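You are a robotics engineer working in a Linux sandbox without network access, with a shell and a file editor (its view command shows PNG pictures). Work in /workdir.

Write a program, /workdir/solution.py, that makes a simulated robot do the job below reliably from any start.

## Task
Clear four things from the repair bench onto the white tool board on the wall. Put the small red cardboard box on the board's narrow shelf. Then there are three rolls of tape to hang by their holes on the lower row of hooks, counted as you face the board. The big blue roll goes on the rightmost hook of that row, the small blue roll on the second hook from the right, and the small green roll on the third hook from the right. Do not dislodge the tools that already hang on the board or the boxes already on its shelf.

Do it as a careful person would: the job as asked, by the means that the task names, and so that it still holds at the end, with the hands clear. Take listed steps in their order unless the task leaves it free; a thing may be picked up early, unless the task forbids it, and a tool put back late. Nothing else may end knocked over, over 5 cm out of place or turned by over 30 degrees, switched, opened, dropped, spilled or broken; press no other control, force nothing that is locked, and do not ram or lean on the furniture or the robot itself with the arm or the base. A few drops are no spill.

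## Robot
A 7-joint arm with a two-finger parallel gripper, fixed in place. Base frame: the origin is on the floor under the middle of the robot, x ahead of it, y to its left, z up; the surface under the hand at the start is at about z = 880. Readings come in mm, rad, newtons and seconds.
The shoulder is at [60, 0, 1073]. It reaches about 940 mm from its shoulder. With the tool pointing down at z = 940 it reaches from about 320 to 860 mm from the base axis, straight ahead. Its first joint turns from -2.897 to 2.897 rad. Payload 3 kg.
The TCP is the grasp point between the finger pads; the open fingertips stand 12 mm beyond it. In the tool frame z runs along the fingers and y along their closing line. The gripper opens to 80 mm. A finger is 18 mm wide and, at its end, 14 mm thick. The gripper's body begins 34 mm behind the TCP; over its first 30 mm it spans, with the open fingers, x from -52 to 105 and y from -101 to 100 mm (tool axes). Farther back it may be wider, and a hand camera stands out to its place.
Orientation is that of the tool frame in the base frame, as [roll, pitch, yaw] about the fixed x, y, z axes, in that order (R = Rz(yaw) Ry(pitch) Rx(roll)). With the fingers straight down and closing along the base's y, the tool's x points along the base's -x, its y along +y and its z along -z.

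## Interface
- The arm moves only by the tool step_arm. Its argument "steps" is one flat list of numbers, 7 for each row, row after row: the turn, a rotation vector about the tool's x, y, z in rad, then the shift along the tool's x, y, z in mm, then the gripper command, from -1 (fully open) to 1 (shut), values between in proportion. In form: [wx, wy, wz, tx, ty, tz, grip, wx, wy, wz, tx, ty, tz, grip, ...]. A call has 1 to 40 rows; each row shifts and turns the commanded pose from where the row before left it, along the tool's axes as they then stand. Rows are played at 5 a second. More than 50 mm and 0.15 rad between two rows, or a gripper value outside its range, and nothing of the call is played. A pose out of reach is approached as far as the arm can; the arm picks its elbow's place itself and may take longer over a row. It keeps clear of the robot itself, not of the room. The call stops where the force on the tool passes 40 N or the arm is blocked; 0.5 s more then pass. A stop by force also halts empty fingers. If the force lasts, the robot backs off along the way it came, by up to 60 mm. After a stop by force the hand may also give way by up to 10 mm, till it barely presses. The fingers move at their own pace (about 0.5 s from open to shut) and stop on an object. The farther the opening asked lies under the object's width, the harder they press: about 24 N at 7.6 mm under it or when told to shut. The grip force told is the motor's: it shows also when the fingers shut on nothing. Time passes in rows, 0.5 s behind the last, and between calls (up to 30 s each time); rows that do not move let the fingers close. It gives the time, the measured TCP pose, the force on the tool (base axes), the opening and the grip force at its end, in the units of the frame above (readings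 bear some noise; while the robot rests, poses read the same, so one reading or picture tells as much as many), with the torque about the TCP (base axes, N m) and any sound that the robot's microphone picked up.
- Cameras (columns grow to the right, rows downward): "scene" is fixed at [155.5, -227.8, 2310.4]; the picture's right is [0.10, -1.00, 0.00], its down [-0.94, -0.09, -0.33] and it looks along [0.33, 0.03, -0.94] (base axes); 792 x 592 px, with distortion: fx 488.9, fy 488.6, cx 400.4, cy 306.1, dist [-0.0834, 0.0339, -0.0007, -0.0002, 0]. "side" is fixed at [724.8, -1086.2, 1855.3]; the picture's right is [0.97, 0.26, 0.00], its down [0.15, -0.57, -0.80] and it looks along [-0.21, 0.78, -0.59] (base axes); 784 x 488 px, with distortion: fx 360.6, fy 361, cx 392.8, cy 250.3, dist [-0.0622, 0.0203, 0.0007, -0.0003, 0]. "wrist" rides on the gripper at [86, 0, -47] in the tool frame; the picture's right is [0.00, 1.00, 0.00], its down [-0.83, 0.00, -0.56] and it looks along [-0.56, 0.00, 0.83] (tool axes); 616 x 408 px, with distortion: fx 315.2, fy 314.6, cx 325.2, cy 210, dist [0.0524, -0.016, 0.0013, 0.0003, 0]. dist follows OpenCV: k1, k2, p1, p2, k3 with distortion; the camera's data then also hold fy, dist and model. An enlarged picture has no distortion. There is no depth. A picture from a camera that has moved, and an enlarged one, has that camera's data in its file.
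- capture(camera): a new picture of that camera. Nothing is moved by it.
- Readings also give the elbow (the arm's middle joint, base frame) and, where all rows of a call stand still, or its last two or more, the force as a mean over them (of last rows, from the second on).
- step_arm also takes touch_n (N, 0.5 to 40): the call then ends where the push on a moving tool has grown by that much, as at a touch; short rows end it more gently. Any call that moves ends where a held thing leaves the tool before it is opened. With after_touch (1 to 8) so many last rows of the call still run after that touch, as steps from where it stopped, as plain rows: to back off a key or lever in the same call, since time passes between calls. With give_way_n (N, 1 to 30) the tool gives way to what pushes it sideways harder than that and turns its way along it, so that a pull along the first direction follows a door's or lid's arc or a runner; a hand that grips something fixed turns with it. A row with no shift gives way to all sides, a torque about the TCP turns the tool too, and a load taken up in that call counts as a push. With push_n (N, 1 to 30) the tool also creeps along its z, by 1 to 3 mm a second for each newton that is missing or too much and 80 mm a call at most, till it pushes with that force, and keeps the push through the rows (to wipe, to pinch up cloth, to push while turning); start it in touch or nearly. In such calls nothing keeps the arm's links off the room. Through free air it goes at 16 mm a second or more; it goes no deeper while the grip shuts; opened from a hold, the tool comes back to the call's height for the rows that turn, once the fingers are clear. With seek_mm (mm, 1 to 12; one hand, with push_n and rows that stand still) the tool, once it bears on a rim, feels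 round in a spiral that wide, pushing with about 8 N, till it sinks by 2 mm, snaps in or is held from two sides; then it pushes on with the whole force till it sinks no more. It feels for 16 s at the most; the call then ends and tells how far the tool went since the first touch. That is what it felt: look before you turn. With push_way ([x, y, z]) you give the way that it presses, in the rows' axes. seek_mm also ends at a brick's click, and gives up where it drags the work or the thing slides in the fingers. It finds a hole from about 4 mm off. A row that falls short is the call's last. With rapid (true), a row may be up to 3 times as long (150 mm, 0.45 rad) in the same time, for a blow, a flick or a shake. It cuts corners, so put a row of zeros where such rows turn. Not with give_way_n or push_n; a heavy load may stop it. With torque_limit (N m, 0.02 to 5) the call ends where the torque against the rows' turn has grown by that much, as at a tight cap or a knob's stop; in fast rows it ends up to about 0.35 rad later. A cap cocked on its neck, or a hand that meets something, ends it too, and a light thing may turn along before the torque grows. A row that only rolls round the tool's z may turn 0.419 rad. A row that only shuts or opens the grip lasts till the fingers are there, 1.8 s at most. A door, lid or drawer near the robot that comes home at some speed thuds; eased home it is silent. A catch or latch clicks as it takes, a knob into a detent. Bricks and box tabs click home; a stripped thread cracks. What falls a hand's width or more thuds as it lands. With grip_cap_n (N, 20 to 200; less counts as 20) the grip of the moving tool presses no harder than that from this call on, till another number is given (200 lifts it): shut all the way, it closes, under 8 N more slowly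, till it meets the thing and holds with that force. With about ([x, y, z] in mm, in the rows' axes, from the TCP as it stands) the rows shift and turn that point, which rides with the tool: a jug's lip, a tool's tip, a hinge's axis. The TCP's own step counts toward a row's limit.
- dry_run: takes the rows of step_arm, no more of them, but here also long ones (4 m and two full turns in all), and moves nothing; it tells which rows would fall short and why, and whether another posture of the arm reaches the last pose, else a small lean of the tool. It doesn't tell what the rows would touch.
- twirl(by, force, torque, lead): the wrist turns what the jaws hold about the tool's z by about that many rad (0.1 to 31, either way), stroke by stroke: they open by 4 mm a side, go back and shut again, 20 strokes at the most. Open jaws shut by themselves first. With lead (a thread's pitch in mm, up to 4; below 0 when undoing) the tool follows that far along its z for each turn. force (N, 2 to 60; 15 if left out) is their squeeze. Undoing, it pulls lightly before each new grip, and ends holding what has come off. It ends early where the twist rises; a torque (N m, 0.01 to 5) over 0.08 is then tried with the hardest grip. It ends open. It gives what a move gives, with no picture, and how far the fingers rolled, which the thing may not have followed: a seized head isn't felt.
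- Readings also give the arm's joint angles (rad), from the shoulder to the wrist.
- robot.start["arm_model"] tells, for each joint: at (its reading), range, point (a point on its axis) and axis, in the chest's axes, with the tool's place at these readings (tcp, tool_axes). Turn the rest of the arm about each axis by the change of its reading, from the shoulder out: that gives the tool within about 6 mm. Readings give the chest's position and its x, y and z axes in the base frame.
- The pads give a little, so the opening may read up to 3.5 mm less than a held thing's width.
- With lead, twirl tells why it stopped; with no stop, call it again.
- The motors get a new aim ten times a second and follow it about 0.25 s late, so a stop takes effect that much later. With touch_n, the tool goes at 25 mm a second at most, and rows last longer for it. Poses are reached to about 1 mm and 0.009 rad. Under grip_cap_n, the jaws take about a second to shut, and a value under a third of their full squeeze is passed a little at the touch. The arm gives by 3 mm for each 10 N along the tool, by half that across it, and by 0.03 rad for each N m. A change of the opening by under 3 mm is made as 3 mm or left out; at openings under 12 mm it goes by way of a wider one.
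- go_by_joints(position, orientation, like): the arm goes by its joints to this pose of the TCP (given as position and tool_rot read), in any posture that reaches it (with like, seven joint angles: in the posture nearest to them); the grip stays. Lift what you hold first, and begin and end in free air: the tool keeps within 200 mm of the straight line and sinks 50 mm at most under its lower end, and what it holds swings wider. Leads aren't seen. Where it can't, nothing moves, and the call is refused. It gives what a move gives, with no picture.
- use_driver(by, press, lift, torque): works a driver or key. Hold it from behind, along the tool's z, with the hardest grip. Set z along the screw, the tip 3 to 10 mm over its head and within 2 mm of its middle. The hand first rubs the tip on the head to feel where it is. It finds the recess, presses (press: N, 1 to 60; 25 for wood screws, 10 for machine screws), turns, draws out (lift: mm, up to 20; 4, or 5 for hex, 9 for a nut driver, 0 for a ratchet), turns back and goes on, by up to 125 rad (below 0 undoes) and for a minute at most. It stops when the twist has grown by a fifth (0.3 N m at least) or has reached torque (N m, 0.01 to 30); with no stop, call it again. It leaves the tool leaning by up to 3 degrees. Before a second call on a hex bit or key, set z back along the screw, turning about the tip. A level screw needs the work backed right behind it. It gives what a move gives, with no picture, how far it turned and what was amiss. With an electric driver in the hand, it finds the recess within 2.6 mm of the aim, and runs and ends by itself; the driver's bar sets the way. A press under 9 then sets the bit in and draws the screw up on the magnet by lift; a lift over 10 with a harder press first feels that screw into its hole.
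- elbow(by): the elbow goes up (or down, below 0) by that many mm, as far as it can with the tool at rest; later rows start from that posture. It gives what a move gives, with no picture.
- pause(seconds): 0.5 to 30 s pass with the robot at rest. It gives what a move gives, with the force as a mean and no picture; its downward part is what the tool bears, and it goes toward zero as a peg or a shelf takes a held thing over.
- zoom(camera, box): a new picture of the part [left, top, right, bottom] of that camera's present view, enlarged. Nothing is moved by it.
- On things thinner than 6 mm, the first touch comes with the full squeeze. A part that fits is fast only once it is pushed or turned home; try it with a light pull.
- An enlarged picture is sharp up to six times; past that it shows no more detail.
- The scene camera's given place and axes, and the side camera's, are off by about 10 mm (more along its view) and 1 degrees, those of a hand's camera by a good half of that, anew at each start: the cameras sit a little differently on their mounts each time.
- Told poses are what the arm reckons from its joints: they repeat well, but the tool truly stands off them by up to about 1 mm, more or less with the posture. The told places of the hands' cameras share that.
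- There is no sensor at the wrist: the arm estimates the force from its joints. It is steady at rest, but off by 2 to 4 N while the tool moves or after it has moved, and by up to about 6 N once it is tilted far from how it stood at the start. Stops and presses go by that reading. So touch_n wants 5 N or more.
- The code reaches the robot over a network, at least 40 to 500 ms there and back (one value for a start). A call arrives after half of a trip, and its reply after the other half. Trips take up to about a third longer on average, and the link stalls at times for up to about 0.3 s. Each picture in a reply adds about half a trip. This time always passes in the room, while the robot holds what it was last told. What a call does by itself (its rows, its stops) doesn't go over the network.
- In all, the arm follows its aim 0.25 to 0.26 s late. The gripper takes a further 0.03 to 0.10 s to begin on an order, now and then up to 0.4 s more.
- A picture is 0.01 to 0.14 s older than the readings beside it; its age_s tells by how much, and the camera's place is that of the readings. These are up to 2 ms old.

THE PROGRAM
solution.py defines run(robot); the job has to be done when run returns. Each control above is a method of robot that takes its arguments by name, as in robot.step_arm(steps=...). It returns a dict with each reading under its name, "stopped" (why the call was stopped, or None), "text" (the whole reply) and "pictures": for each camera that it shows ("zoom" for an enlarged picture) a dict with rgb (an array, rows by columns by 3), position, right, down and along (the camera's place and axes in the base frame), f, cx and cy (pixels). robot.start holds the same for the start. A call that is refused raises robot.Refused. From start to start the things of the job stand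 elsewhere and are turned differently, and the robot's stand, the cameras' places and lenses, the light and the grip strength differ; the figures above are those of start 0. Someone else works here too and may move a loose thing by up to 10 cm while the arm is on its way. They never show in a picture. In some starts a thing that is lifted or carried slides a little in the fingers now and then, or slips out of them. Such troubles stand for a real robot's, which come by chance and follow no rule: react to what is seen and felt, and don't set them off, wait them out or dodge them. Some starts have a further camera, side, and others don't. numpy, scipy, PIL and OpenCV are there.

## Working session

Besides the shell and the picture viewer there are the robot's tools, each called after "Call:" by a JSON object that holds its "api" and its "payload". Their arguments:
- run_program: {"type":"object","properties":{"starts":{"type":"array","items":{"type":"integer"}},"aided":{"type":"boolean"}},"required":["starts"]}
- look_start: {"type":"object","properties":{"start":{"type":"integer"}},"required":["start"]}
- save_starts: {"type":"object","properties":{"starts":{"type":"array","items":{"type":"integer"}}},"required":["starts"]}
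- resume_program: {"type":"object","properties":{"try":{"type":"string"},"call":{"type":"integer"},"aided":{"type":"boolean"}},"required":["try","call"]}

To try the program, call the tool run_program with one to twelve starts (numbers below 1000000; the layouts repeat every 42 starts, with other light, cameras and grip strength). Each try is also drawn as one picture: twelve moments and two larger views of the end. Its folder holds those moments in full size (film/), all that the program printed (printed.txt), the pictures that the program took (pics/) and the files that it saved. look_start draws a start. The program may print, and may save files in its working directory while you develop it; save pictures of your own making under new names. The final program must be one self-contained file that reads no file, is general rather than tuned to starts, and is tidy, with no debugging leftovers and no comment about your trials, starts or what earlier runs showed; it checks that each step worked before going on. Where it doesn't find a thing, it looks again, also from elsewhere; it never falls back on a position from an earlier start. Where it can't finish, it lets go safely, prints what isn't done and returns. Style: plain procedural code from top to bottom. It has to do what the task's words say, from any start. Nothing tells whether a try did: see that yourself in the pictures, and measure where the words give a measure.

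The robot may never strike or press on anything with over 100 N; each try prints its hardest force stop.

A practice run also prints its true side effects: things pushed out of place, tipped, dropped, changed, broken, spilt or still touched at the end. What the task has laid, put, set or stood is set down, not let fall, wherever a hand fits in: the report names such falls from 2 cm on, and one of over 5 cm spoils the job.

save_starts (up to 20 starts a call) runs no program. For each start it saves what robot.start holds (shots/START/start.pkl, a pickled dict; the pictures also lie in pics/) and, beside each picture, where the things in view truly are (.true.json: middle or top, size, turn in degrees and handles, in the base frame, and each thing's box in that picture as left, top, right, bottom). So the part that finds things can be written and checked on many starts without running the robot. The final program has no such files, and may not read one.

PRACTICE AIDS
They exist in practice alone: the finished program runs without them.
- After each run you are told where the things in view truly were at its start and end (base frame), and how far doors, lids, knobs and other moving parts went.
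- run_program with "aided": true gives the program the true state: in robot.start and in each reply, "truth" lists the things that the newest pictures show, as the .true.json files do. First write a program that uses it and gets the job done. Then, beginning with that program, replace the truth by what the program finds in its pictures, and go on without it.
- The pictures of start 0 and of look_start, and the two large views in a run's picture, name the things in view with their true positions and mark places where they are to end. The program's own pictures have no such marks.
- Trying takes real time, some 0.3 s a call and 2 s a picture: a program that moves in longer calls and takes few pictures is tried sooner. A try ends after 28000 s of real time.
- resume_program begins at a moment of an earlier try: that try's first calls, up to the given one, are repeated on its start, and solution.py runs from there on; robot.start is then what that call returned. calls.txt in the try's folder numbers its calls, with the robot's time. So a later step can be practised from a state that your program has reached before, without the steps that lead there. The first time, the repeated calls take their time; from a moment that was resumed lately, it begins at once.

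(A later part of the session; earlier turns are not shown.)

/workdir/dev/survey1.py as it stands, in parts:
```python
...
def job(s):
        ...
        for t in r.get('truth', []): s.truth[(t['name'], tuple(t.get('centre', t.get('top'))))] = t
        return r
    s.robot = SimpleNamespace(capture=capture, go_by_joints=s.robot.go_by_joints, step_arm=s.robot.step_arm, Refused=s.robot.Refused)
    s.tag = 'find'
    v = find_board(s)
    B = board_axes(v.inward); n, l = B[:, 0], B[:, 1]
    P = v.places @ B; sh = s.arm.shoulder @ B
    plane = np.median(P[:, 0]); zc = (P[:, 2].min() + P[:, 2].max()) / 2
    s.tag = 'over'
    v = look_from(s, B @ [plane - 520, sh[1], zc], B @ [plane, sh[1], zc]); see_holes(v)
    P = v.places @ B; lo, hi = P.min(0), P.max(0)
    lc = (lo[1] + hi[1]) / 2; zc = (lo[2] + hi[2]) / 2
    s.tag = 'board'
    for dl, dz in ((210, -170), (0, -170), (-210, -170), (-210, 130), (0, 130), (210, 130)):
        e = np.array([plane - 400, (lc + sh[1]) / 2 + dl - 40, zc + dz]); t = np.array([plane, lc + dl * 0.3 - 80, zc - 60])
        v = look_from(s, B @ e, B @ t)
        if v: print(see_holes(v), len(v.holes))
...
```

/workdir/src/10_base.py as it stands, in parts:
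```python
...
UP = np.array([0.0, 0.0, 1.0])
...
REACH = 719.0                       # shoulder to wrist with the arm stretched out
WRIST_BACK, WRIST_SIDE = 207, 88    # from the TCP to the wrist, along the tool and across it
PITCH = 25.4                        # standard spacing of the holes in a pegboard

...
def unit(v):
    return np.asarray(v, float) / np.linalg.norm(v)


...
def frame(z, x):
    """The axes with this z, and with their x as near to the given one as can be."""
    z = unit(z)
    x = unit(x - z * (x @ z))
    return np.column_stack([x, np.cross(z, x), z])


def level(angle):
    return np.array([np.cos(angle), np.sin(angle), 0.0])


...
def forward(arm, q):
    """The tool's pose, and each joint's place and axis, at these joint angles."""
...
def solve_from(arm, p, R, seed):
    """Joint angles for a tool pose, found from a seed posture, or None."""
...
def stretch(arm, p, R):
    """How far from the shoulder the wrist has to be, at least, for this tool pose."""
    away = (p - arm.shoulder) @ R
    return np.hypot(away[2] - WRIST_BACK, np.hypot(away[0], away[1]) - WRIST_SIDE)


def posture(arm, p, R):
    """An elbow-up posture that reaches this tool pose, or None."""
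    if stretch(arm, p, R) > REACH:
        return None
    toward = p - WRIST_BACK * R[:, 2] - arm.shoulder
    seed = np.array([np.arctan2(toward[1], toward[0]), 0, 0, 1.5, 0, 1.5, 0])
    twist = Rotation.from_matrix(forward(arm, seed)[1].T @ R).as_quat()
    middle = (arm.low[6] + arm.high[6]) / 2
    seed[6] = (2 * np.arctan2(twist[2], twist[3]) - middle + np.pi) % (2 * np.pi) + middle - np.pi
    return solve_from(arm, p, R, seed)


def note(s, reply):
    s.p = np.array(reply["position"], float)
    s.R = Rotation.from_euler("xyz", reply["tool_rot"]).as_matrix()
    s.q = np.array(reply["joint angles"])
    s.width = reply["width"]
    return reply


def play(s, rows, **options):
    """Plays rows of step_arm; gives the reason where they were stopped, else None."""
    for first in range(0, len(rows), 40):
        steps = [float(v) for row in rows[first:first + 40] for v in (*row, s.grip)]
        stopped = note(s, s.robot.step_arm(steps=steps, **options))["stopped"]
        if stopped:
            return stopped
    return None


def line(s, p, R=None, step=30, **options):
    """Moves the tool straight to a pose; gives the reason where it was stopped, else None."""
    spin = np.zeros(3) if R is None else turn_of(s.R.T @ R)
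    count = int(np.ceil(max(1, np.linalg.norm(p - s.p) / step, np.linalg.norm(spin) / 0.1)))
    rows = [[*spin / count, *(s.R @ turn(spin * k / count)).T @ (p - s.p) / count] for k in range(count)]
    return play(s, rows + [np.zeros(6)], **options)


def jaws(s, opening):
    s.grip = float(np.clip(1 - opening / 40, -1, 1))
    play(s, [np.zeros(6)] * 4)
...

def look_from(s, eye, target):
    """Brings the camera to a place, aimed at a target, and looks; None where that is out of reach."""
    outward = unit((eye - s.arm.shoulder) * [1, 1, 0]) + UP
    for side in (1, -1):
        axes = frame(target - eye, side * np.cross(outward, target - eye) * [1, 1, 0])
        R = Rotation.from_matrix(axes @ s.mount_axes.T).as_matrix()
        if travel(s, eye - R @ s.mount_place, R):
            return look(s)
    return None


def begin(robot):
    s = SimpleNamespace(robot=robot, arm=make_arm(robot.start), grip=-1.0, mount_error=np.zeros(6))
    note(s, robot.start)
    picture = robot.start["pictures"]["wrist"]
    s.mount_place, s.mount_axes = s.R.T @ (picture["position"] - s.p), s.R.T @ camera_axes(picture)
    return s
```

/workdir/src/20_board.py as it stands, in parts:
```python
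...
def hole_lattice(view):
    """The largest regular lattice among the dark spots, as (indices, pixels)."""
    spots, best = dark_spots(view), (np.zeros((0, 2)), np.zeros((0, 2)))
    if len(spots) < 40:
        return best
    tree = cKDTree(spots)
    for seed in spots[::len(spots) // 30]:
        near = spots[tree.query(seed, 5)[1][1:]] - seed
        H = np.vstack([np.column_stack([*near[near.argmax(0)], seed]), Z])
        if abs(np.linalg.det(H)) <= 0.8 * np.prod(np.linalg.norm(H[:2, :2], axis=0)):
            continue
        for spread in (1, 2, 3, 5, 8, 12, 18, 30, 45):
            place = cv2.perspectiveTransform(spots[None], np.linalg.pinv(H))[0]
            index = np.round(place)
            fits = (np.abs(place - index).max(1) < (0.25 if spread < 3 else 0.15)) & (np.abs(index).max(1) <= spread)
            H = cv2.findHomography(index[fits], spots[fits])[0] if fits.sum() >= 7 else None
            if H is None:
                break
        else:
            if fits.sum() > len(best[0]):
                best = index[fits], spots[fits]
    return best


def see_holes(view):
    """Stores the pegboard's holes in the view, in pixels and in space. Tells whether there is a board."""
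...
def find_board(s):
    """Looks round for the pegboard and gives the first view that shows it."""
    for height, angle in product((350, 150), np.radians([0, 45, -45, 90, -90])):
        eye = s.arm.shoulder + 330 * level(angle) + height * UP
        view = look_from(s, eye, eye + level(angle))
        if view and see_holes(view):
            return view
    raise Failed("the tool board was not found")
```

Call:
{"api": "run_program", "payload": {"starts": [0,7,57,60], "aided": true}}

```text
start 0: the program ran to its end; ended at 86 s after 54 calls; force stops 0; side effects: none; picture: runs/011_start0/film.png
truly, at the start (base frame, mm): fret wire box middle [402.0, -438.0, 900.0], turned -152.0 degrees; tool board shelf top [827.0, -20.0, 1308.0], turned -90.0 degrees; insulating tape middle [290.0, -330.0, 889.0], turned 90.0 degrees; bottom second tool board hook top [826.0, 94.0, 1503.0], turned -90.0 degrees; insulating tape middle [290.0, -440.0, 889.0], turned 90.0 degrees; bottom third tool board hook top [826.0, -134.0, 1503.0], turned -90.0 degrees; masking tape middle [330.0, -640.0, 892.0], turned 90.0 degrees; bottom right tool board hook top [819.0, -388.0, 1503.0], turned -90.0 degrees; screw box middle [827.0, 32.0, 1330.0], turned -87.0 degrees; sleeving box middle [827.0, 130.0, 1323.0], turned -89.0 degrees; screw box middle [827.0, -40.0, 1330.0], turned -93.0 degrees; low e tuning peg middle [520.0, -75.0, 979.0], turned to -0.0 degrees (shut 0.0, open 360.0); a string tuning peg middle [520.0, -115.0, 979.0], turned to -0.0 degrees (shut 0.0, open 360.0); low e guitar string middle [483.0, 270.0, 999.0], turned to 0.0 degrees (shut -1.0, open 1.0); a guitar string middle [474.0, 270.0, 999.0], turned to 0.0 degrees (shut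 -1.0, open 1.0); d guitar string middle [465.0, 270.0, 999.0], turned to 0.0 degrees (shut -1.0, open 1.0)
truly, at the end (base frame, mm): fret wire box middle [402.0, -438.0, 900.0], turned -152.0 degrees; tool board shelf top [827.0, -20.0, 1308.0], turned -90.0 degrees; insulating tape middle [290.0, -330.0, 889.0], turned 90.0 degrees; bottom second tool board hook top [826.0, 94.0, 1503.0], turned -90.0 degrees; insulating tape middle [290.0, -440.0, 889.0], turned 90.0 degrees; bottom third tool board hook top [826.0, -134.0, 1503.0], turned -90.0 degrees; masking tape middle [330.0, -640.0, 892.0], turned 90.0 degrees; bottom right tool board hook top [819.0, -388.0, 1503.0], turned -90.0 degrees; soldering station switch middle [513.0, -433.0, 917.0], turned to -18.0 degrees (shut -18.0, open 18.0); clamped jack plug middle [500.0, -567.0, 921.0], turned -90.0 degrees; iron temperature knob middle [516.0, -380.0, 915.0], turned to -0.0 degrees (shut -135.0, open 135.0); valve heater switch middle [346.0, -800.0, 972.0], turned to -18.0 degrees (shut -18.0, open 18.0); soldering station middle [573.0, -360.0, 922.0], turned -90.0 degrees; pentode valve middle [526.0, -720.0, 912.0], turned -90.0 degrees; soldering iron middle [568.0, -297.0, 929.0], turned 0.0 degrees; triode valve middle [570.0, -720.0, 912.0], turned -90.0 degrees
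truly, parts that move: low e tuning peg turns from 0 (shut) to 360 (open) degrees: -0 at the start, -0 to -0 on the way, -0 at the end; a string tuning peg turns from 0 (shut) to 360 (open) degrees: -0 at the start, -0 to -0 on the way, -0 at the end; low e guitar string turns from -1 (shut) to 1 (open) degrees: 0 at the start, 0 to 0 on the way, 0 at the end; a guitar string turns from -1 (shut) to 1 (open) degrees: 0 at the start, 0 to 0 on the way, 0 at the end; d guitar string turns from -1 (shut) to 1 (open) degrees: 0 at the start, 0 to 0 on the way, 0 at the end; d string tuning peg turns from 0 (shut) to 360 (open) degrees: -0 at the start, -0 to -0 on the way, -0 at the end; high e tuning peg turns from 0 (shut) to 360 (open) degrees: 0 at the start, 0 to 0 on the way, 0 at the end; g string tuning peg turns from 0 (shut) to 360 (open) degrees: 0 at the start, 0 to 0 on the way, 0 at the end
True 478
True 461
True 566
  travel [ 571. -246. 1620.] False [-0.6  -0.39 -0.06  2.06  1.2   0.92 -1.38]
True 470
  travel [ 574.  -67. 1619.] False [ 1.09 -0.65 -1.25  1.33 -2.56 -0.56 -1.  ]
True 414
  travel [ 568.  116. 1623.] False [ 0.29 -0.6  -0.41  1.97 -1.93  0.04 -1.45]
True 438
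  travel [ 538. -471. 1186.] False [-1.36  0.27 -0.    0.94  0.01  2.33 -0.02]
  travel [ 419. -582. 1183.] False [-0.56 -0.09 -0.02  1.98 -0.66  1.03 -2.45]
  travel [ 419. -494. 1175.] False [-0.65 -0.35  0.    2.08 -0.16  1.73  0.44]
  travel [ 283. -585. 1172.] False [-0.71 -0.26 -0.02  2.19 -0.68  1.01 -2.4 ]
  travel [ 426. -653. 1186.] False [-0.7  -0.09 -0.13  1.81 -0.17  1.71  0.44]
  travel [ 281. -730. 1184.] False [-0.72  0.07 -0.23  1.92 -0.84  0.72 -2.29]
209.78065156936646

start 7: the program ran to its end; ended at 81 s after 56 calls; force stops 0; side effects: none; picture: runs/011_start7/film.png
truly, at the start (base frame, mm): fret wire box middle [377.0, 221.0, 900.0], turned 16.0 degrees; tool board shelf top [457.0, 783.0, 1308.0], turned -45.0 degrees; insulating tape middle [297.0, 184.0, 889.0], turned 135.0 degrees; bottom second tool board hook top [376.0, 863.0, 1503.0], turned -45.0 degrees; insulating tape middle [375.0, 106.0, 889.0], turned 135.0 degrees; bottom third tool board hook top [537.0, 701.0, 1503.0], turned -45.0 degrees; masking tape middle [544.0, -7.0, 892.0], turned 135.0 degrees; bottom right tool board hook top [712.0, 517.0, 1503.0], turned -45.0 degrees; valve heater switch middle [669.0, -109.0, 972.0], turned to -18.0 degrees (shut -18.0, open 18.0); valve type dial middle [728.0, -170.0, 969.0], turned to -50.0 degrees (shut -50.0, open 50.0); solvent dish middle [628.0, -192.0, 889.0], turned -45.0 degrees; valve test button middle [799.0, -240.0, 963.0], slid to -0.0 (shut 0.0, open 3.0); valve tester middle [778.0, -141.0, 927.0], turned -45.0 degrees
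truly, at the end (base frame, mm): fret wire box middle [377.0, 221.0, 900.0], turned 16.0 degrees; tool board shelf top [457.0, 783.0, 1308.0], turned -45.0 degrees; insulating tape middle [297.0, 184.0, 889.0], turned 135.0 degrees; bottom second tool board hook top [376.0, 863.0, 1503.0], turned -45.0 degrees; insulating tape middle [375.0, 106.0, 889.0], turned 135.0 degrees; bottom third tool board hook top [537.0, 701.0, 1503.0], turned -45.0 degrees; masking tape middle [544.0, -7.0, 892.0], turned 135.0 degrees; bottom right tool board hook top [712.0, 517.0, 1503.0], turned -45.0 degrees; clamped jack plug middle [613.0, 164.0, 921.0], turned -45.0 degrees; valve heater switch middle [669.0, -109.0, 972.0], turned to -18.0 degrees (shut -18.0, open 18.0); soldering station switch middle [528.0, 269.0, 917.0], turned to -18.0 degrees (shut -18.0, open 18.0); pentode valve middle [740.0, 75.0, 912.0], turned -45.0 degrees; iron temperature knob middle [492.0, 308.0, 915.0], turned to -0.0 degrees (shut -135.0, open 135.0); triode valve middle [771.0, 106.0, 912.0], turned -45.0 degrees; soldering station middle [518.0, 362.0, 922.0], turned -45.0 degrees; valve type dial middle [728.0, -170.0, 969.0], turned to -50.0 degrees (shut -50.0, open 50.0)
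truly, parts that move: valve heater switch turns from -18 (shut) to 18 (open) degrees: -18 at the start, -18 to -18 on the way, -18 at the end; valve type dial turns from -50 (shut) to 50 (open) degrees: -50 at the start, -50 to -50 on the way, -50 at the end; valve test button slides from 0 (shut) to 3 (open) mm: -0 at the start, -0 to -0 on the way, -0 at the end; low e tuning peg turns from 0 (shut) to 360 (open) degrees: -0 at the start, -0 to -0 on the way, -0 at the end; a string tuning peg turns from 0 (shut) to 360 (open) degrees: -0 at the start, -0 to -0 on the way, -0 at the end; d string tuning peg turns from 0 (shut) to 360 (open) degrees: -0 at the start, -0 to -0 on the way, -0 at the end; high e tuning peg turns from 0 (shut) to 360 (open) degrees: 0 at the start, 0 to 0 on the way, 0 at the end; g string tuning peg turns from 0 (shut) to 360 (open) degrees: 0 at the start, 0 to 0 on the way, 0 at the end
False 429
True 456
False 629
  travel [ 566.  305. 1633.] False [ 0.43 -0.32 -0.07  1.97  1.17  0.89 -1.34]
False 493
  travel [ 442.  438. 1629.] False [ 0.66 -0.36 -0.21  1.82  1.67  0.69  1.59]
True 395
  travel [ 314.  562. 1631.] False [ 0.32 -0.36  0.22  1.91 -1.07 -0.36 -1.96]
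True 374
  travel [ 663.   73. 1176.] False [ 0.63 -0.26  0.03  2.02 -0.13  1.89  0.46]
  travel [ 661.  -90. 1176.] False [ 0.34 -0.27 -0.01  2.18 -0.62  1.04 -2.47]
198.337575674057

start 57: the program ran to its end; ended at 87 s after 57 calls; force stops 1, the hardest at 40 N; side effects: none; picture: runs/011_start57/film.png
truly, at the start (base frame, mm): fret wire box middle [348.0, 183.0, 900.0], turned -12.0 degrees; tool board shelf top [457.0, 712.0, 1308.0], turned -45.0 degrees; insulating tape middle [296.0, 111.0, 889.0], turned 134.0 degrees; bottom second tool board hook top [376.0, 792.0, 1503.0], turned -45.0 degrees; insulating tape middle [375.0, 35.0, 889.0], turned 135.0 degrees; bottom third tool board hook top [537.0, 630.0, 1503.0], turned -45.0 degrees; masking tape middle [544.0, -78.0, 892.0], turned 135.0 degrees; bottom right tool board hook top [712.0, 446.0, 1503.0], turned -45.0 degrees; spare knob middle [894.0, 191.0, 1212.0], turned -23.0 degrees; boxed valve middle [879.0, 207.0, 1480.0], turned -45.0 degrees; spare knob middle [920.0, 165.0, 1212.0], turned -73.0 degrees; spare knob middle [920.0, 218.0, 1212.0], turned 169.0 degrees; boxed valve middle [901.0, 185.0, 1480.0], turned -45.0 degrees; soldering station switch middle [528.0, 198.0, 917.0], turned to -18.0 degrees (shut -18.0, open 18.0); boxed valve middle [922.0, 162.0, 1480.0], turned -45.0 degrees; spare knob middle [946.0, 192.0, 1212.0], turned -116.0 degrees
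truly, at the end (base frame, mm): fret wire box middle [348.0, 183.0, 900.0], turned -12.0 degrees; tool board shelf top [457.0, 712.0, 1308.0], turned -45.0 degrees; insulating tape middle [296.0, 111.0, 889.0], turned 134.0 degrees; bottom second tool board hook top [376.0, 792.0, 1503.0], turned -45.0 degrees; insulating tape middle [375.0, 35.0, 889.0], turned 135.0 degrees; bottom third tool board hook top [537.0, 630.0, 1503.0], turned -45.0 degrees; masking tape middle [544.0, -78.0, 892.0], turned 135.0 degrees; bottom right tool board hook top [712.0, 446.0, 1503.0], turned -45.0 degrees; clamped jack plug middle [613.0, 94.0, 921.0], turned -45.0 degrees; valve heater switch middle [669.0, -179.0, 972.0], turned to -18.0 degrees (shut -18.0, open 18.0); soldering station switch middle [528.0, 198.0, 917.0], turned to -18.0 degrees (shut -18.0, open 18.0); pentode valve middle [740.0, 4.0, 912.0], turned -45.0 degrees; iron temperature knob middle [492.0, 237.0, 915.0], turned to -0.0 degrees (shut -135.0, open 135.0); triode valve middle [771.0, 35.0, 912.0], turned -45.0 degrees; soldering station middle [518.0, 292.0, 922.0], turned -45.0 degrees; valve stand middle [771.0, 35.0, 890.0], turned -135.0 degrees
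truly, parts that move: soldering station switch turns from -18 (shut) to 18 (open) degrees: -18 at the start, -18 to -18 on the way, -18 at the end; low e tuning peg turns from 0 (shut) to 360 (open) degrees: -0 at the start, -0 to -0 on the way, -0 at the end; a string tuning peg turns from 0 (shut) to 360 (open) degrees: -0 at the start, -0 to -0 on the way, -0 at the end; d string tuning peg turns from 0 (shut) to 360 (open) degrees: -0 at the start, -0 to -0 on the way, -0 at the end; g string tuning peg turns from 0 (shut) to 360 (open) degrees: 0 at the start, 0 to 0 on the way, 0 at the end; b string tuning peg turns from 0 (shut) to 360 (open) degrees: 0 at the start, 0 to 0 on the way, 0 at the end; high e tuning peg turns from 0 (shut) to 360 (open) degrees: 0 at the start, 0 to 0 on the way, 0 at the end; valve heater switch turns from -18 (shut) to 18 (open) degrees: -18 at the start, -18 to -18 on the way, -18 at the end
True 423
True 428
True 634
  travel [ 550.  261. 1631.] False [ 0.38 -0.42 -0.09  2.07  1.15  0.92 -1.34]
False 525
  travel [ 426.  393. 1628.] False [ 2.01 -0.67 -1.21  1.32 -2.58 -0.57 -0.99]
True 401
  travel [ 297.  518. 1630.] False [ 0.92 -0.45 -0.23  1.78 -2.16 -0.14 -1.06]
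True 389
  travel [ 442.  331. 1179.] False [ 0.68  0.54  0.01  1.04 -0.04  2.49  0.39]
  travel [ 671.  -14. 1176.] False [ 0.42 -0.26  0.03  2.03 -0.13  1.92  0.44]
  travel [ 648. -176. 1176.] False [ 0.19 -0.26 -0.01  2.17 -0.63  1.03 -2.46]
215.7429473400116

start 60: the program ran to its end; ended at 100 s after 54 calls; force stops 0; side effects: none; picture: runs/011_start60/film.png
truly, at the start (base frame, mm): fret wire box middle [316.0, -330.0, 900.0], turned -33.0 degrees; insulating tape middle [290.0, -130.0, 889.0], turned 90.0 degrees; bottom second tool board hook top [826.0, 294.0, 1503.0], turned -90.0 degrees; insulating tape middle [290.0, -240.0, 889.0], turned 90.0 degrees; bottom third tool board hook top [826.0, 66.0, 1503.0], turned -90.0 degrees; masking tape middle [330.0, -440.0, 892.0], turned 90.0 degrees; bottom right tool board hook top [819.0, -188.0, 1503.0], turned -90.0 degrees; screw box middle [827.0, 160.0, 1330.0], turned -93.0 degrees; d string tuning peg middle [520.0, 45.0, 979.0], turned to -0.0 degrees (shut 0.0, open 360.0); a string tuning peg middle [520.0, 85.0, 979.0], turned to -0.0 degrees (shut 0.0, open 360.0); low e tuning peg middle [520.0, 125.0, 979.0], turned to -0.0 degrees (shut 0.0, open 360.0); screw box middle [827.0, 232.0, 1330.0], turned -87.0 degrees; g string tuning peg middle [400.0, 45.0, 979.0], turned to 0.0 degrees (shut 0.0, open 360.0); soldering iron middle [568.0, -97.0, 929.0], turned 0.0 degrees; b string tuning peg middle [400.0, 85.0, 979.0], turned to 0.0 degrees (shut 0.0, open 360.0); nut driver middle [855.0, -11.0, 1599.0], turned -165.0 degrees
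truly, at the end (base frame, mm): fret wire box middle [316.0, -330.0, 900.0], turned -33.0 degrees; insulating tape middle [290.0, -130.0, 889.0], turned 90.0 degrees; bottom second tool board hook top [826.0, 294.0, 1503.0], turned -90.0 degrees; insulating tape middle [290.0, -240.0, 889.0], turned 90.0 degrees; bottom third tool board hook top [826.0, 66.0, 1503.0], turned -90.0 degrees; masking tape middle [330.0, -440.0, 892.0], turned 90.0 degrees; bottom right tool board hook top [819.0, -188.0, 1503.0], turned -90.0 degrees; clamped jack plug middle [500.0, -367.0, 921.0], turned -90.0 degrees; valve heater switch middle [346.0, -600.0, 972.0], turned to -18.0 degrees (shut -18.0, open 18.0); soldering station switch middle [513.0, -233.0, 917.0], turned to -18.0 degrees (shut -18.0, open 18.0); pentode valve middle [526.0, -520.0, 912.0], turned -90.0 degrees; iron temperature knob middle [516.0, -180.0, 915.0], turned to -0.0 degrees (shut -135.0, open 135.0); triode valve middle [570.0, -520.0, 912.0], turned -90.0 degrees; valve type dial middle [345.0, -685.0, 969.0], turned to -50.0 degrees (shut -50.0, open 50.0); valve stand middle [570.0, -520.0, 890.0], turned -180.0 degrees; soldering station middle [573.0, -160.0, 922.0], turned -90.0 degrees
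truly, parts that move: d string tuning peg turns from 0 (shut) to 360 (open) degrees: -0 at the start, -0 to -0 on the way, -0 at the end; a string tuning peg turns from 0 (shut) to 360 (open) degrees: -0 at the start, -0 to -0 on the way, -0 at the end; low e tuning peg turns from 0 (shut) to 360 (open) degrees: -0 at the start, -0 to -0 on the way, -0 at the end; g string tuning peg turns from 0 (shut) to 360 (open) degrees: 0 at the start, 0 to 0 on the way, 0 at the end; b string tuning peg turns from 0 (shut) to 360 (open) degrees: 0 at the start, 0 to 0 on the way, 0 at the end; high e tuning peg turns from 0 (shut) to 360 (open) degrees: 0 at the start, 0 to 0 on the way, 0 at the end; soldering station switch turns from -18 (shut) to 18 (open) degrees: -18 at the start, -18 to -18 on the way, -18 at the end; valve heater switch turns from -18 (shut) to 18 (open) degrees: -18 at the start, -18 to -18 on the way, -18 at the end
True 438
True 443
True 642
  travel [ 559. -168. 1617.] False [-0.47 -0.5  -0.09  2.16  1.18  0.96 -1.38]
False 518
  travel [ 564.   13. 1615.] False [-0.35 -0.54 -0.13  2.01  1.66  0.78  1.63]
True 392
  travel [ 560.  193. 1617.] False [ 0.44 -0.65 -0.41  2.03 -1.85  0.04 -1.54]
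True 394
  travel [ 462. -487. 1178.] False [-0.49 -0.29  0.02  2.05 -0.13  1.87  0.43]
  travel [ 333. -585. 1175.] False [-0.68 -0.2  -0.    2.13 -0.67  1.02 -2.42]
237.3310775756836
```

```bash
cd /workdir; cat runs/011_start57/calls.txt | cut -c1-260; python - <<'E'
import pickle,numpy as np
for r in ('011_start57','011_start0'):
    D=pickle.load(open(f'/workdir/runs/{r}/log.pkl','rb'))
    for v in D['log']: print(v.tag,v.p.round(),v.q.round(2))
E
```

```text
1 2.0 s go_by_joints
2 2.2 s capture
3 4.6 s go_by_joints
4 4.8 s capture
5 6.1 s go_by_joints
6 6.3 s capture
7 9.1 s go_by_joints
8 9.2 s capture
9 12.1 s go_by_joints
10 12.3 s capture
11 15.1 s go_by_joints
12 15.3 s capture
13 21.4 s go_by_joints
14 21.6 s capture
15 24.4 s go_by_joints
16 24.5 s capture
17 26.8 s go_by_joints
18 27.0 s capture
19 30.3 s go_by_joints
20 30.4 s capture
21 32.5 s go_by_joints
22 32.7 s capture
23 35.0 s go_by_joints
24 35.1 s capture
25 38.1 s go_by_joints
26 43.0 s go_by_joints
27 43.4 s capture
28 47.3 s go_by_joints
29 47.5 s capture
30 49.9 s go_by_joints
31 50.0 s capture
32 52.2 s go_by_joints
33 52.4 s capture
34 54.7 s go_by_joints
35 54.9 s capture
36 57.2 s go_by_joints
37 57.4 s capture
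38 59.7 s go_by_joints
39 59.9 s capture
40 61.9 s go_by_joints
41 62.0 s capture
42 64.3 s go_by_joints
43 64.5 s capture
44 66.6 s go_by_joints
45 66.7 s capture
46 69.1 s go_by_joints
47 69.2 s capture
48 71.4 s go_by_joints
49 71.5 s capture
50 76.4 s go_by_joints
51 76.6 s capture
52 79.0 s go_by_joints
53 79.2 s capture
54 84.4 s go_by_joints
55 84.5 s capture
56 86.8 s go_by_joints
57 87.0 s capture
find [ 477.    0. 1466.] [-0.   -0.78  0.    2.16 -0.    0.79  0.  ]
find [ 355.  296. 1467.] [ 0.77 -0.78  0.01  2.16  0.02  0.79 -0.01]
over [ 348.  288. 1514.] [ 0.76 -0.74  0.01  2.    0.02  0.91 -0.01]
board [ 276.  505. 1391.] [ 1.21 -0.38  0.12  2.04 -1.16  0.9   1.35]
board [ 409.  374. 1392.] [ 0.83 -0.58 -0.01  2.38 -0.    0.11 -0.  ]
board [ 538.  239. 1390.] [ 0.38 -0.42 -0.09  2.07  1.15  0.92 -1.34]
board [ 529.  231. 1550.] [ 2.01 -0.67 -1.21  1.32 -2.58 -0.57 -0.99]
board [ 401.  364. 1549.] [ 0.92 -0.45 -0.23  1.78 -2.16 -0.14 -1.06]
board [ 269.  493. 1550.] [ 1.22 -0.41  0.08  1.88 -1.68  0.76 -1.63]
sweep [ 360.  364. 1343.] [ 0.94  0.15 -0.06  1.12 -0.    2.27  0.01]
sweep [ 504.   88. 1344.] [ 0.35  0.06 -0.16  1.23  0.01  2.24 -0.  ]
sweep [ 462. -218. 1344.] [-0.47  0.09 -0.04  1.2   0.01  2.25 -0.01]
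close fret wire box 348 183 [ 364.  299. 1204.] [ 0.92 -0.51  0.03  2.3  -0.44  1.26 -2.62]
close fret wire box 348 183 [ 520.  183. 1182.] [ 0.36  0.46 -0.01  1.16  0.04  2.42 -0.46]
close fret wire box 348 183 [ 403.  113. 1200.] [ 0.24 -0.32 -0.01  2.04  0.14  1.87 -0.44]
close fret wire box 348 183 [ 319.  275. 1197.] [ 0.85 -0.23  0.04  1.96 -0.14  1.92  0.46]
close insulating tape 296 111 [ 464.  266. 1168.] [ 0.56  0.57 -0.    1.11  0.06  2.58  0.47]
close insulating tape 296 111 [ 520.  111. 1171.] [ 0.23  0.49  0.04  1.2  -0.06  2.52 -0.54]
close insulating tape 296 111 [ 397.   56. 1176.] [ 0.14 -0.22 -0.04  2.03  0.1   2.02 -0.4 ]
close insulating tape 296 111 [ 333.  226. 1175.] [ 0.71 -0.16  0.04  1.97 -0.09  2.06  0.39]
close insulating tape 375 35 [ 532.  135. 1168.] [ 0.32  0.49 -0.05  1.18 -0.01  2.45  0.41]
close insulating tape 375 35 [ 546.  -32. 1170.] [-0.06  0.47 -0.02  1.2   0.02  2.43 -0.45]
close insulating tape 375 35 [ 413.  -52. 1185.] [-0.22 -0.28 -0.01  2.05  0.14  1.9  -0.44]
close insulating tape 375 35 [ 396.  130. 1184.] [ 0.42 -0.26  0.03  2.03 -0.13  1.92  0.44]
close masking tape 544 -78 [ 589.   17. 1187.] [ 0.19 -0.26 -0.01  2.17 -0.63  1.03 -2.46]
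close masking tape 544 -78 [ 561. -180. 1186.] [ 0.44 -0.39 -0.82  2.18  0.26  0.92 -3.57]
close masking tape 544 -78 [ 510. -163. 1199.] [-0.19 -0.04 -0.23  1.75  0.16  1.77 -0.46]
close masking tape 544 -78 [ 535.   13. 1199.] [ 0.05 -0.06  0.06  1.77 -0.16  1.75  0.45]
find [ 477.    0. 1467.] [ 0.   -0.78  0.    2.16  0.    0.79  0.  ]
over [ 444.   -3. 1505.] [-0.   -0.82 -0.    2.07 -0.    0.92  0.  ]
board [ 546.  125. 1381.] [ 0.31 -0.52  0.12  2.17 -1.12  0.93  1.34]
board [ 549.  -64. 1383.] [-0.13 -0.65  0.    2.44 -0.    0.11  0.  ]
board [ 547. -250. 1382.] [-0.6  -0.39 -0.06  2.06  1.2   0.92 -1.38]
board [ 533. -245. 1541.] [ 1.09 -0.65 -1.25  1.33 -2.56 -0.56 -1.  ]
board [ 536.  -61. 1540.] [ 0.29 -0.6  -0.41  1.97 -1.93  0.04 -1.45]
board [ 533.  125. 1542.] [ 0.25 -0.55  0.13  2.01 -1.67  0.78 -1.61]
sweep [ 511.   -5. 1344.] [ 0.03  0.06 -0.04  1.23  0.    2.24 -0.  ]
sweep [ 414. -300. 1344.] [-0.69  0.12 -0.02  1.15  0.01  2.26 -0.02]
sweep [ 166. -484. 1344.] [-1.36  0.27 -0.    0.94  0.01  2.33 -0.02]
close fret wire box 402 -438 [ 500. -391. 1193.] [-0.56 -0.09 -0.02  1.98 -0.66  1.03 -2.45]
close fret wire box 402 -438 [ 352. -526. 1196.] [ 0.28 -0.28 -1.35  1.93  0.24  0.96 -3.54]
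close fret wire box 402 -438 [ 320. -484. 1207.] [-1.06  0.22 -0.09  1.4   0.18  1.87 -0.48]
close fret wire box 402 -438 [ 450. -364. 1209.] [-0.72  0.11  0.04  1.54 -0.16  1.78  0.42]
close insulating tape 290 -330 [ 426. -366. 1174.] [-0.75  0.45 -0.    1.18 -0.08  2.3   0.44]
close insulating tape 290 -330 [ 301. -477. 1170.] [-1.13  0.6   0.01  0.96  0.06  2.43 -0.39]
close insulating tape 290 -330 [ 204. -378. 1194.] [-1.22 -0.23 -0.07  1.97  0.16  1.8  -0.5 ]
close insulating tape 290 -330 [ 342. -257. 1197.] [-0.65 -0.35  0.    2.08 -0.16  1.73  0.44]
close insulating tape 290 -440 [ 394. -410. 1182.] [-0.71 -0.26 -0.02  2.19 -0.68  1.01 -2.4 ]
close insulating tape 290 -440 [ 227. -519. 1186.] [-0.5  -0.31 -0.8   2.12  0.3   0.96 -3.58]
close insulating tape 290 -440 [ 201. -474. 1196.] [-0.97  0.04 -0.4   1.66  0.18  1.81 -0.5 ]
close insulating tape 290 -440 [ 349. -374. 1198.] [-0.7  -0.09 -0.13  1.81 -0.17  1.71  0.44]
close masking tape 330 -640 [ 407. -569. 1174.] [-0.72  0.07 -0.23  1.92 -0.84  0.72 -2.29]
close masking tape 330 -640 [ 231. -657. 1176.] [-2.65  0.46  1.41  1.88  0.13  0.62 -3.54]
close masking tape 330 -640 [ 206. -603. 1213.] [-1.4   0.32  0.    1.26  0.2   1.71 -0.48]
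close masking tape 330 -640 [ 367. -519. 1214.] [-1.02  0.2   0.04  1.43 -0.18  1.6   0.4 ]
```

View /workdir/runs/011_start57/film.png

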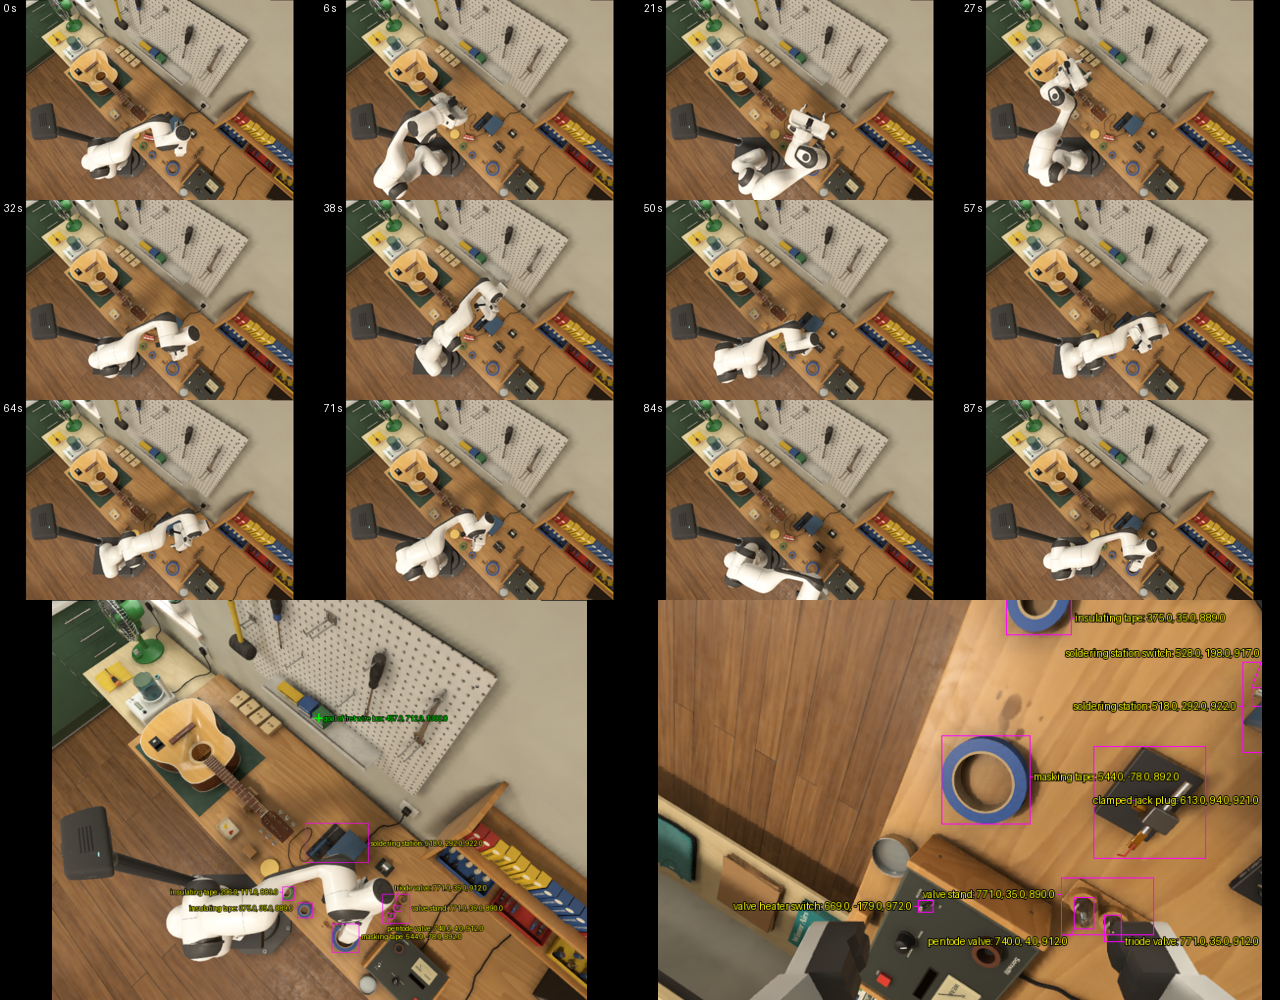

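```bash
cd /workdir; python - <<'E'
s=open('src/10_base.py').read()
a=s.index('def posture(arm, p, R):'); b=s.index('def note(s, reply):')
s=s[:a]+'''def posture(arm, p, R):
    """An untwisted elbow-up posture that reaches this tool pose, or None."""
    if stretch(arm, p, R) > REACH:
        return None
    toward = p - WRIST_BACK * R[:, 2] - arm.shoulder
    seed = np.array([np.arctan2(toward[1], toward[0]), 0, 0, 1.5, 0, 1.5, 0])
    twist = Rotation.from_matrix(forward(arm, seed)[1].T @ R).as_quat()
    middle = (arm.low[6] + arm.high[6]) / 2
    seed[6] = (2 * np.arctan2(twist[2], twist[3]) - middle + np.pi) % (2 * np.pi) + middle - np.pi
    for wrist_roll in (0, 1, -1):
        q = solve_from(arm, p, R, seed + wrist_roll * np.array([0, 0, 0, 0, 1, 0, -1]))
        if q is not None and abs(q[2]) < 1.0 and abs(q[4]) < 2.3:
            return q
    return None


def strain(arm, q):
    """A measure of how near a posture comes to the joints' limits."""
    return np.sum(((2 * q - arm.low - arm.high) / (arm.high - arm.low)) ** 4)


def wall_gap(s, q):
    """How far the wrist and the hand are from the wall in this posture."""
    if s.board is None:
        return np.inf
    tcp, _, points, _ = forward(s.arm, q)
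    return s.board.face - (np.vstack([points[3:], tcp]) @ s.board.inward).max()


def easiest(s, poses):
    """Of several tool poses in free air, the one that is the easiest to go to, or None."""
    best, lowest = None, np.inf
    for p, R in poses:
        q = posture(s.arm, p, R)
        if q is not None and wall_gap(s, q) > WALL_GAP:
            cost = strain(s.arm, q) + 0.05 * np.sum((q - s.q) ** 2)
            if cost < lowest:
                best, lowest = (p, R), cost
    return best


'''+s[b:]
a=s.index('def look_from('); b=s.index('def begin(robot):')
s=s[:a]+'''def look_from(s, eye, target, downs):
    """Looks at a target from a place, with one of the given ways down in the picture; None if it can't."""
    poses = []
    for down in downs:
        axes = frame(target - eye, np.cross(down, target - eye))
        R = Rotation.from_matrix(axes @ s.mount_axes.T).as_matrix()
        poses.append((eye - R @ s.mount_place, R))
    pose = easiest(s, poses)
    return look(s) if pose and travel(s, *pose) else None


'''+s[b:]
s=s.replace("grip=-1.0, mount_error=np.zeros(6))","grip=-1.0, mount_error=np.zeros(6), board=None)")
s=s.replace("PITCH = 25.4   ","WALL_GAP = 270                      # kept between the wall and the wrist's axes in free travel\nPITCH = 25.4   ")
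open('src/10_base.py','w').write(s)
s=open('src/20_board.py').read()
s=s.replace("look_from(s, eye, eye + level(angle))","look_from(s, eye, eye + level(angle), [UP])")
s=s.replace('''        else:
            if fits.sum() > len(best[0]):
''','''        else:
            along, across = np.linalg.solve(view.K, H).T[:2]
            square = abs(unit(along) @ unit(across)) < 0.1 and 0.8 < (along @ along) / (across @ across) < 1.25
            if square and fits.sum() > len(best[0]):
''')
open('src/20_board.py','w').write(s)
s=open('dev/survey1.py').read()
a=s.index("    s.tag = 'over'")
s=s[:a]+'''    s.board = SimpleNamespace(face=plane, inward=n)
    s.tag = 'over'
    v = look_from(s, B @ [plane - 520, sh[1], zc], B @ [plane, sh[1], zc], [UP]); see_holes(v)
    P = v.places @ B; lo, hi = P.min(0), P.max(0)
    lc = (lo[1] + hi[1]) / 2; zc = (lo[2] + hi[2]) / 2
    s.tag = 'board'
    for dn, dl, dz, down in ((420, 210, -170, UP), (420, 0, -170, UP), (420, -210, -170, UP), (460, -210, 70, UP), (450, 0, 100, UP), (460, 210, 70, UP), (440, 0, -40, l)):
        e = np.array([plane - dn, (lc + sh[1]) / 2 + dl - 40, zc + dz]); t = np.array([plane, lc + dl * 0.3 - 80, zc - 30])
        for k in range(5):
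            v = look_from(s, B @ (e + 25 * k * unit(sh - e)), B @ t, [down])
            if v: print(k, see_holes(v), len(v.holes), s.q.round(2)); break
    s.tag = 'sweep'
    a0 = np.arctan2(n[1], n[0])
    for a in np.radians([0, -35, -70]):
        d = level(a0 + a); eye = 450 * d + UP * 1420
        look_from(s, eye, eye - UP * 540 + d * 115, [level(a0 + a + k * np.pi / 2) for k in range(4)]); print(s.q.round(2))
    for (name, c), t in list(s.truth.items()):
        if 'tape' in name or 'fret wire' in name:
            c = np.array(c, float); s.tag = 'close %s %d %d' % (name, c[0], c[1])
            d = unit(c * [1, 1, 0]); e = np.cross(UP, d); mid = d * np.clip(c @ d, 420, 680) + UP * (c[2] + 370)
            for a, b in ((1, 1), (1, -1), (-1, -1), (-1, 1)):
                look_from(s, mid + 100 * a * d + 100 * b * e, c + 40 * UP, [level(np.arctan2(d[1], d[0]) + k * np.pi / 4) for k in range(8)])
    print(time.time() - t0)
'''
open('dev/survey1.py','w').write(s)
E
cat > dev/devlog.py <<'E'

import pickle, time
LOG = []
_look = look
def look(s):
    v = _look(s); v.p, v.R, v.q, v.width = s.p, s.R, s.q, s.width; v.tag = getattr(s, 'tag', ''); LOG.append(v); return v
_travel = travel
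def travel(s, p, R):
    q0 = s.q; ok = _travel(s, p, R)
    path = [q0 + (s.q - q0) * k for k in np.linspace(0, 1, 12)]
    gap = min(wall_gap(s, q) for q in path); low = min(forward(s.arm, q)[0][2] for q in path) - min(forward(s.arm, q)[0][2] for q in (q0, s.q))
    if not ok or gap < 240 or low < -25: print('  travel', p.round(), ok, s.q.round(2), 'gap %.0f low %.0f' % (gap, low))
    return ok
E
cat src/10_base.py src/20_board.py dev/devlog.py dev/survey1.py > solution.py; python -c "import solution"
```

```text
(no output)
```

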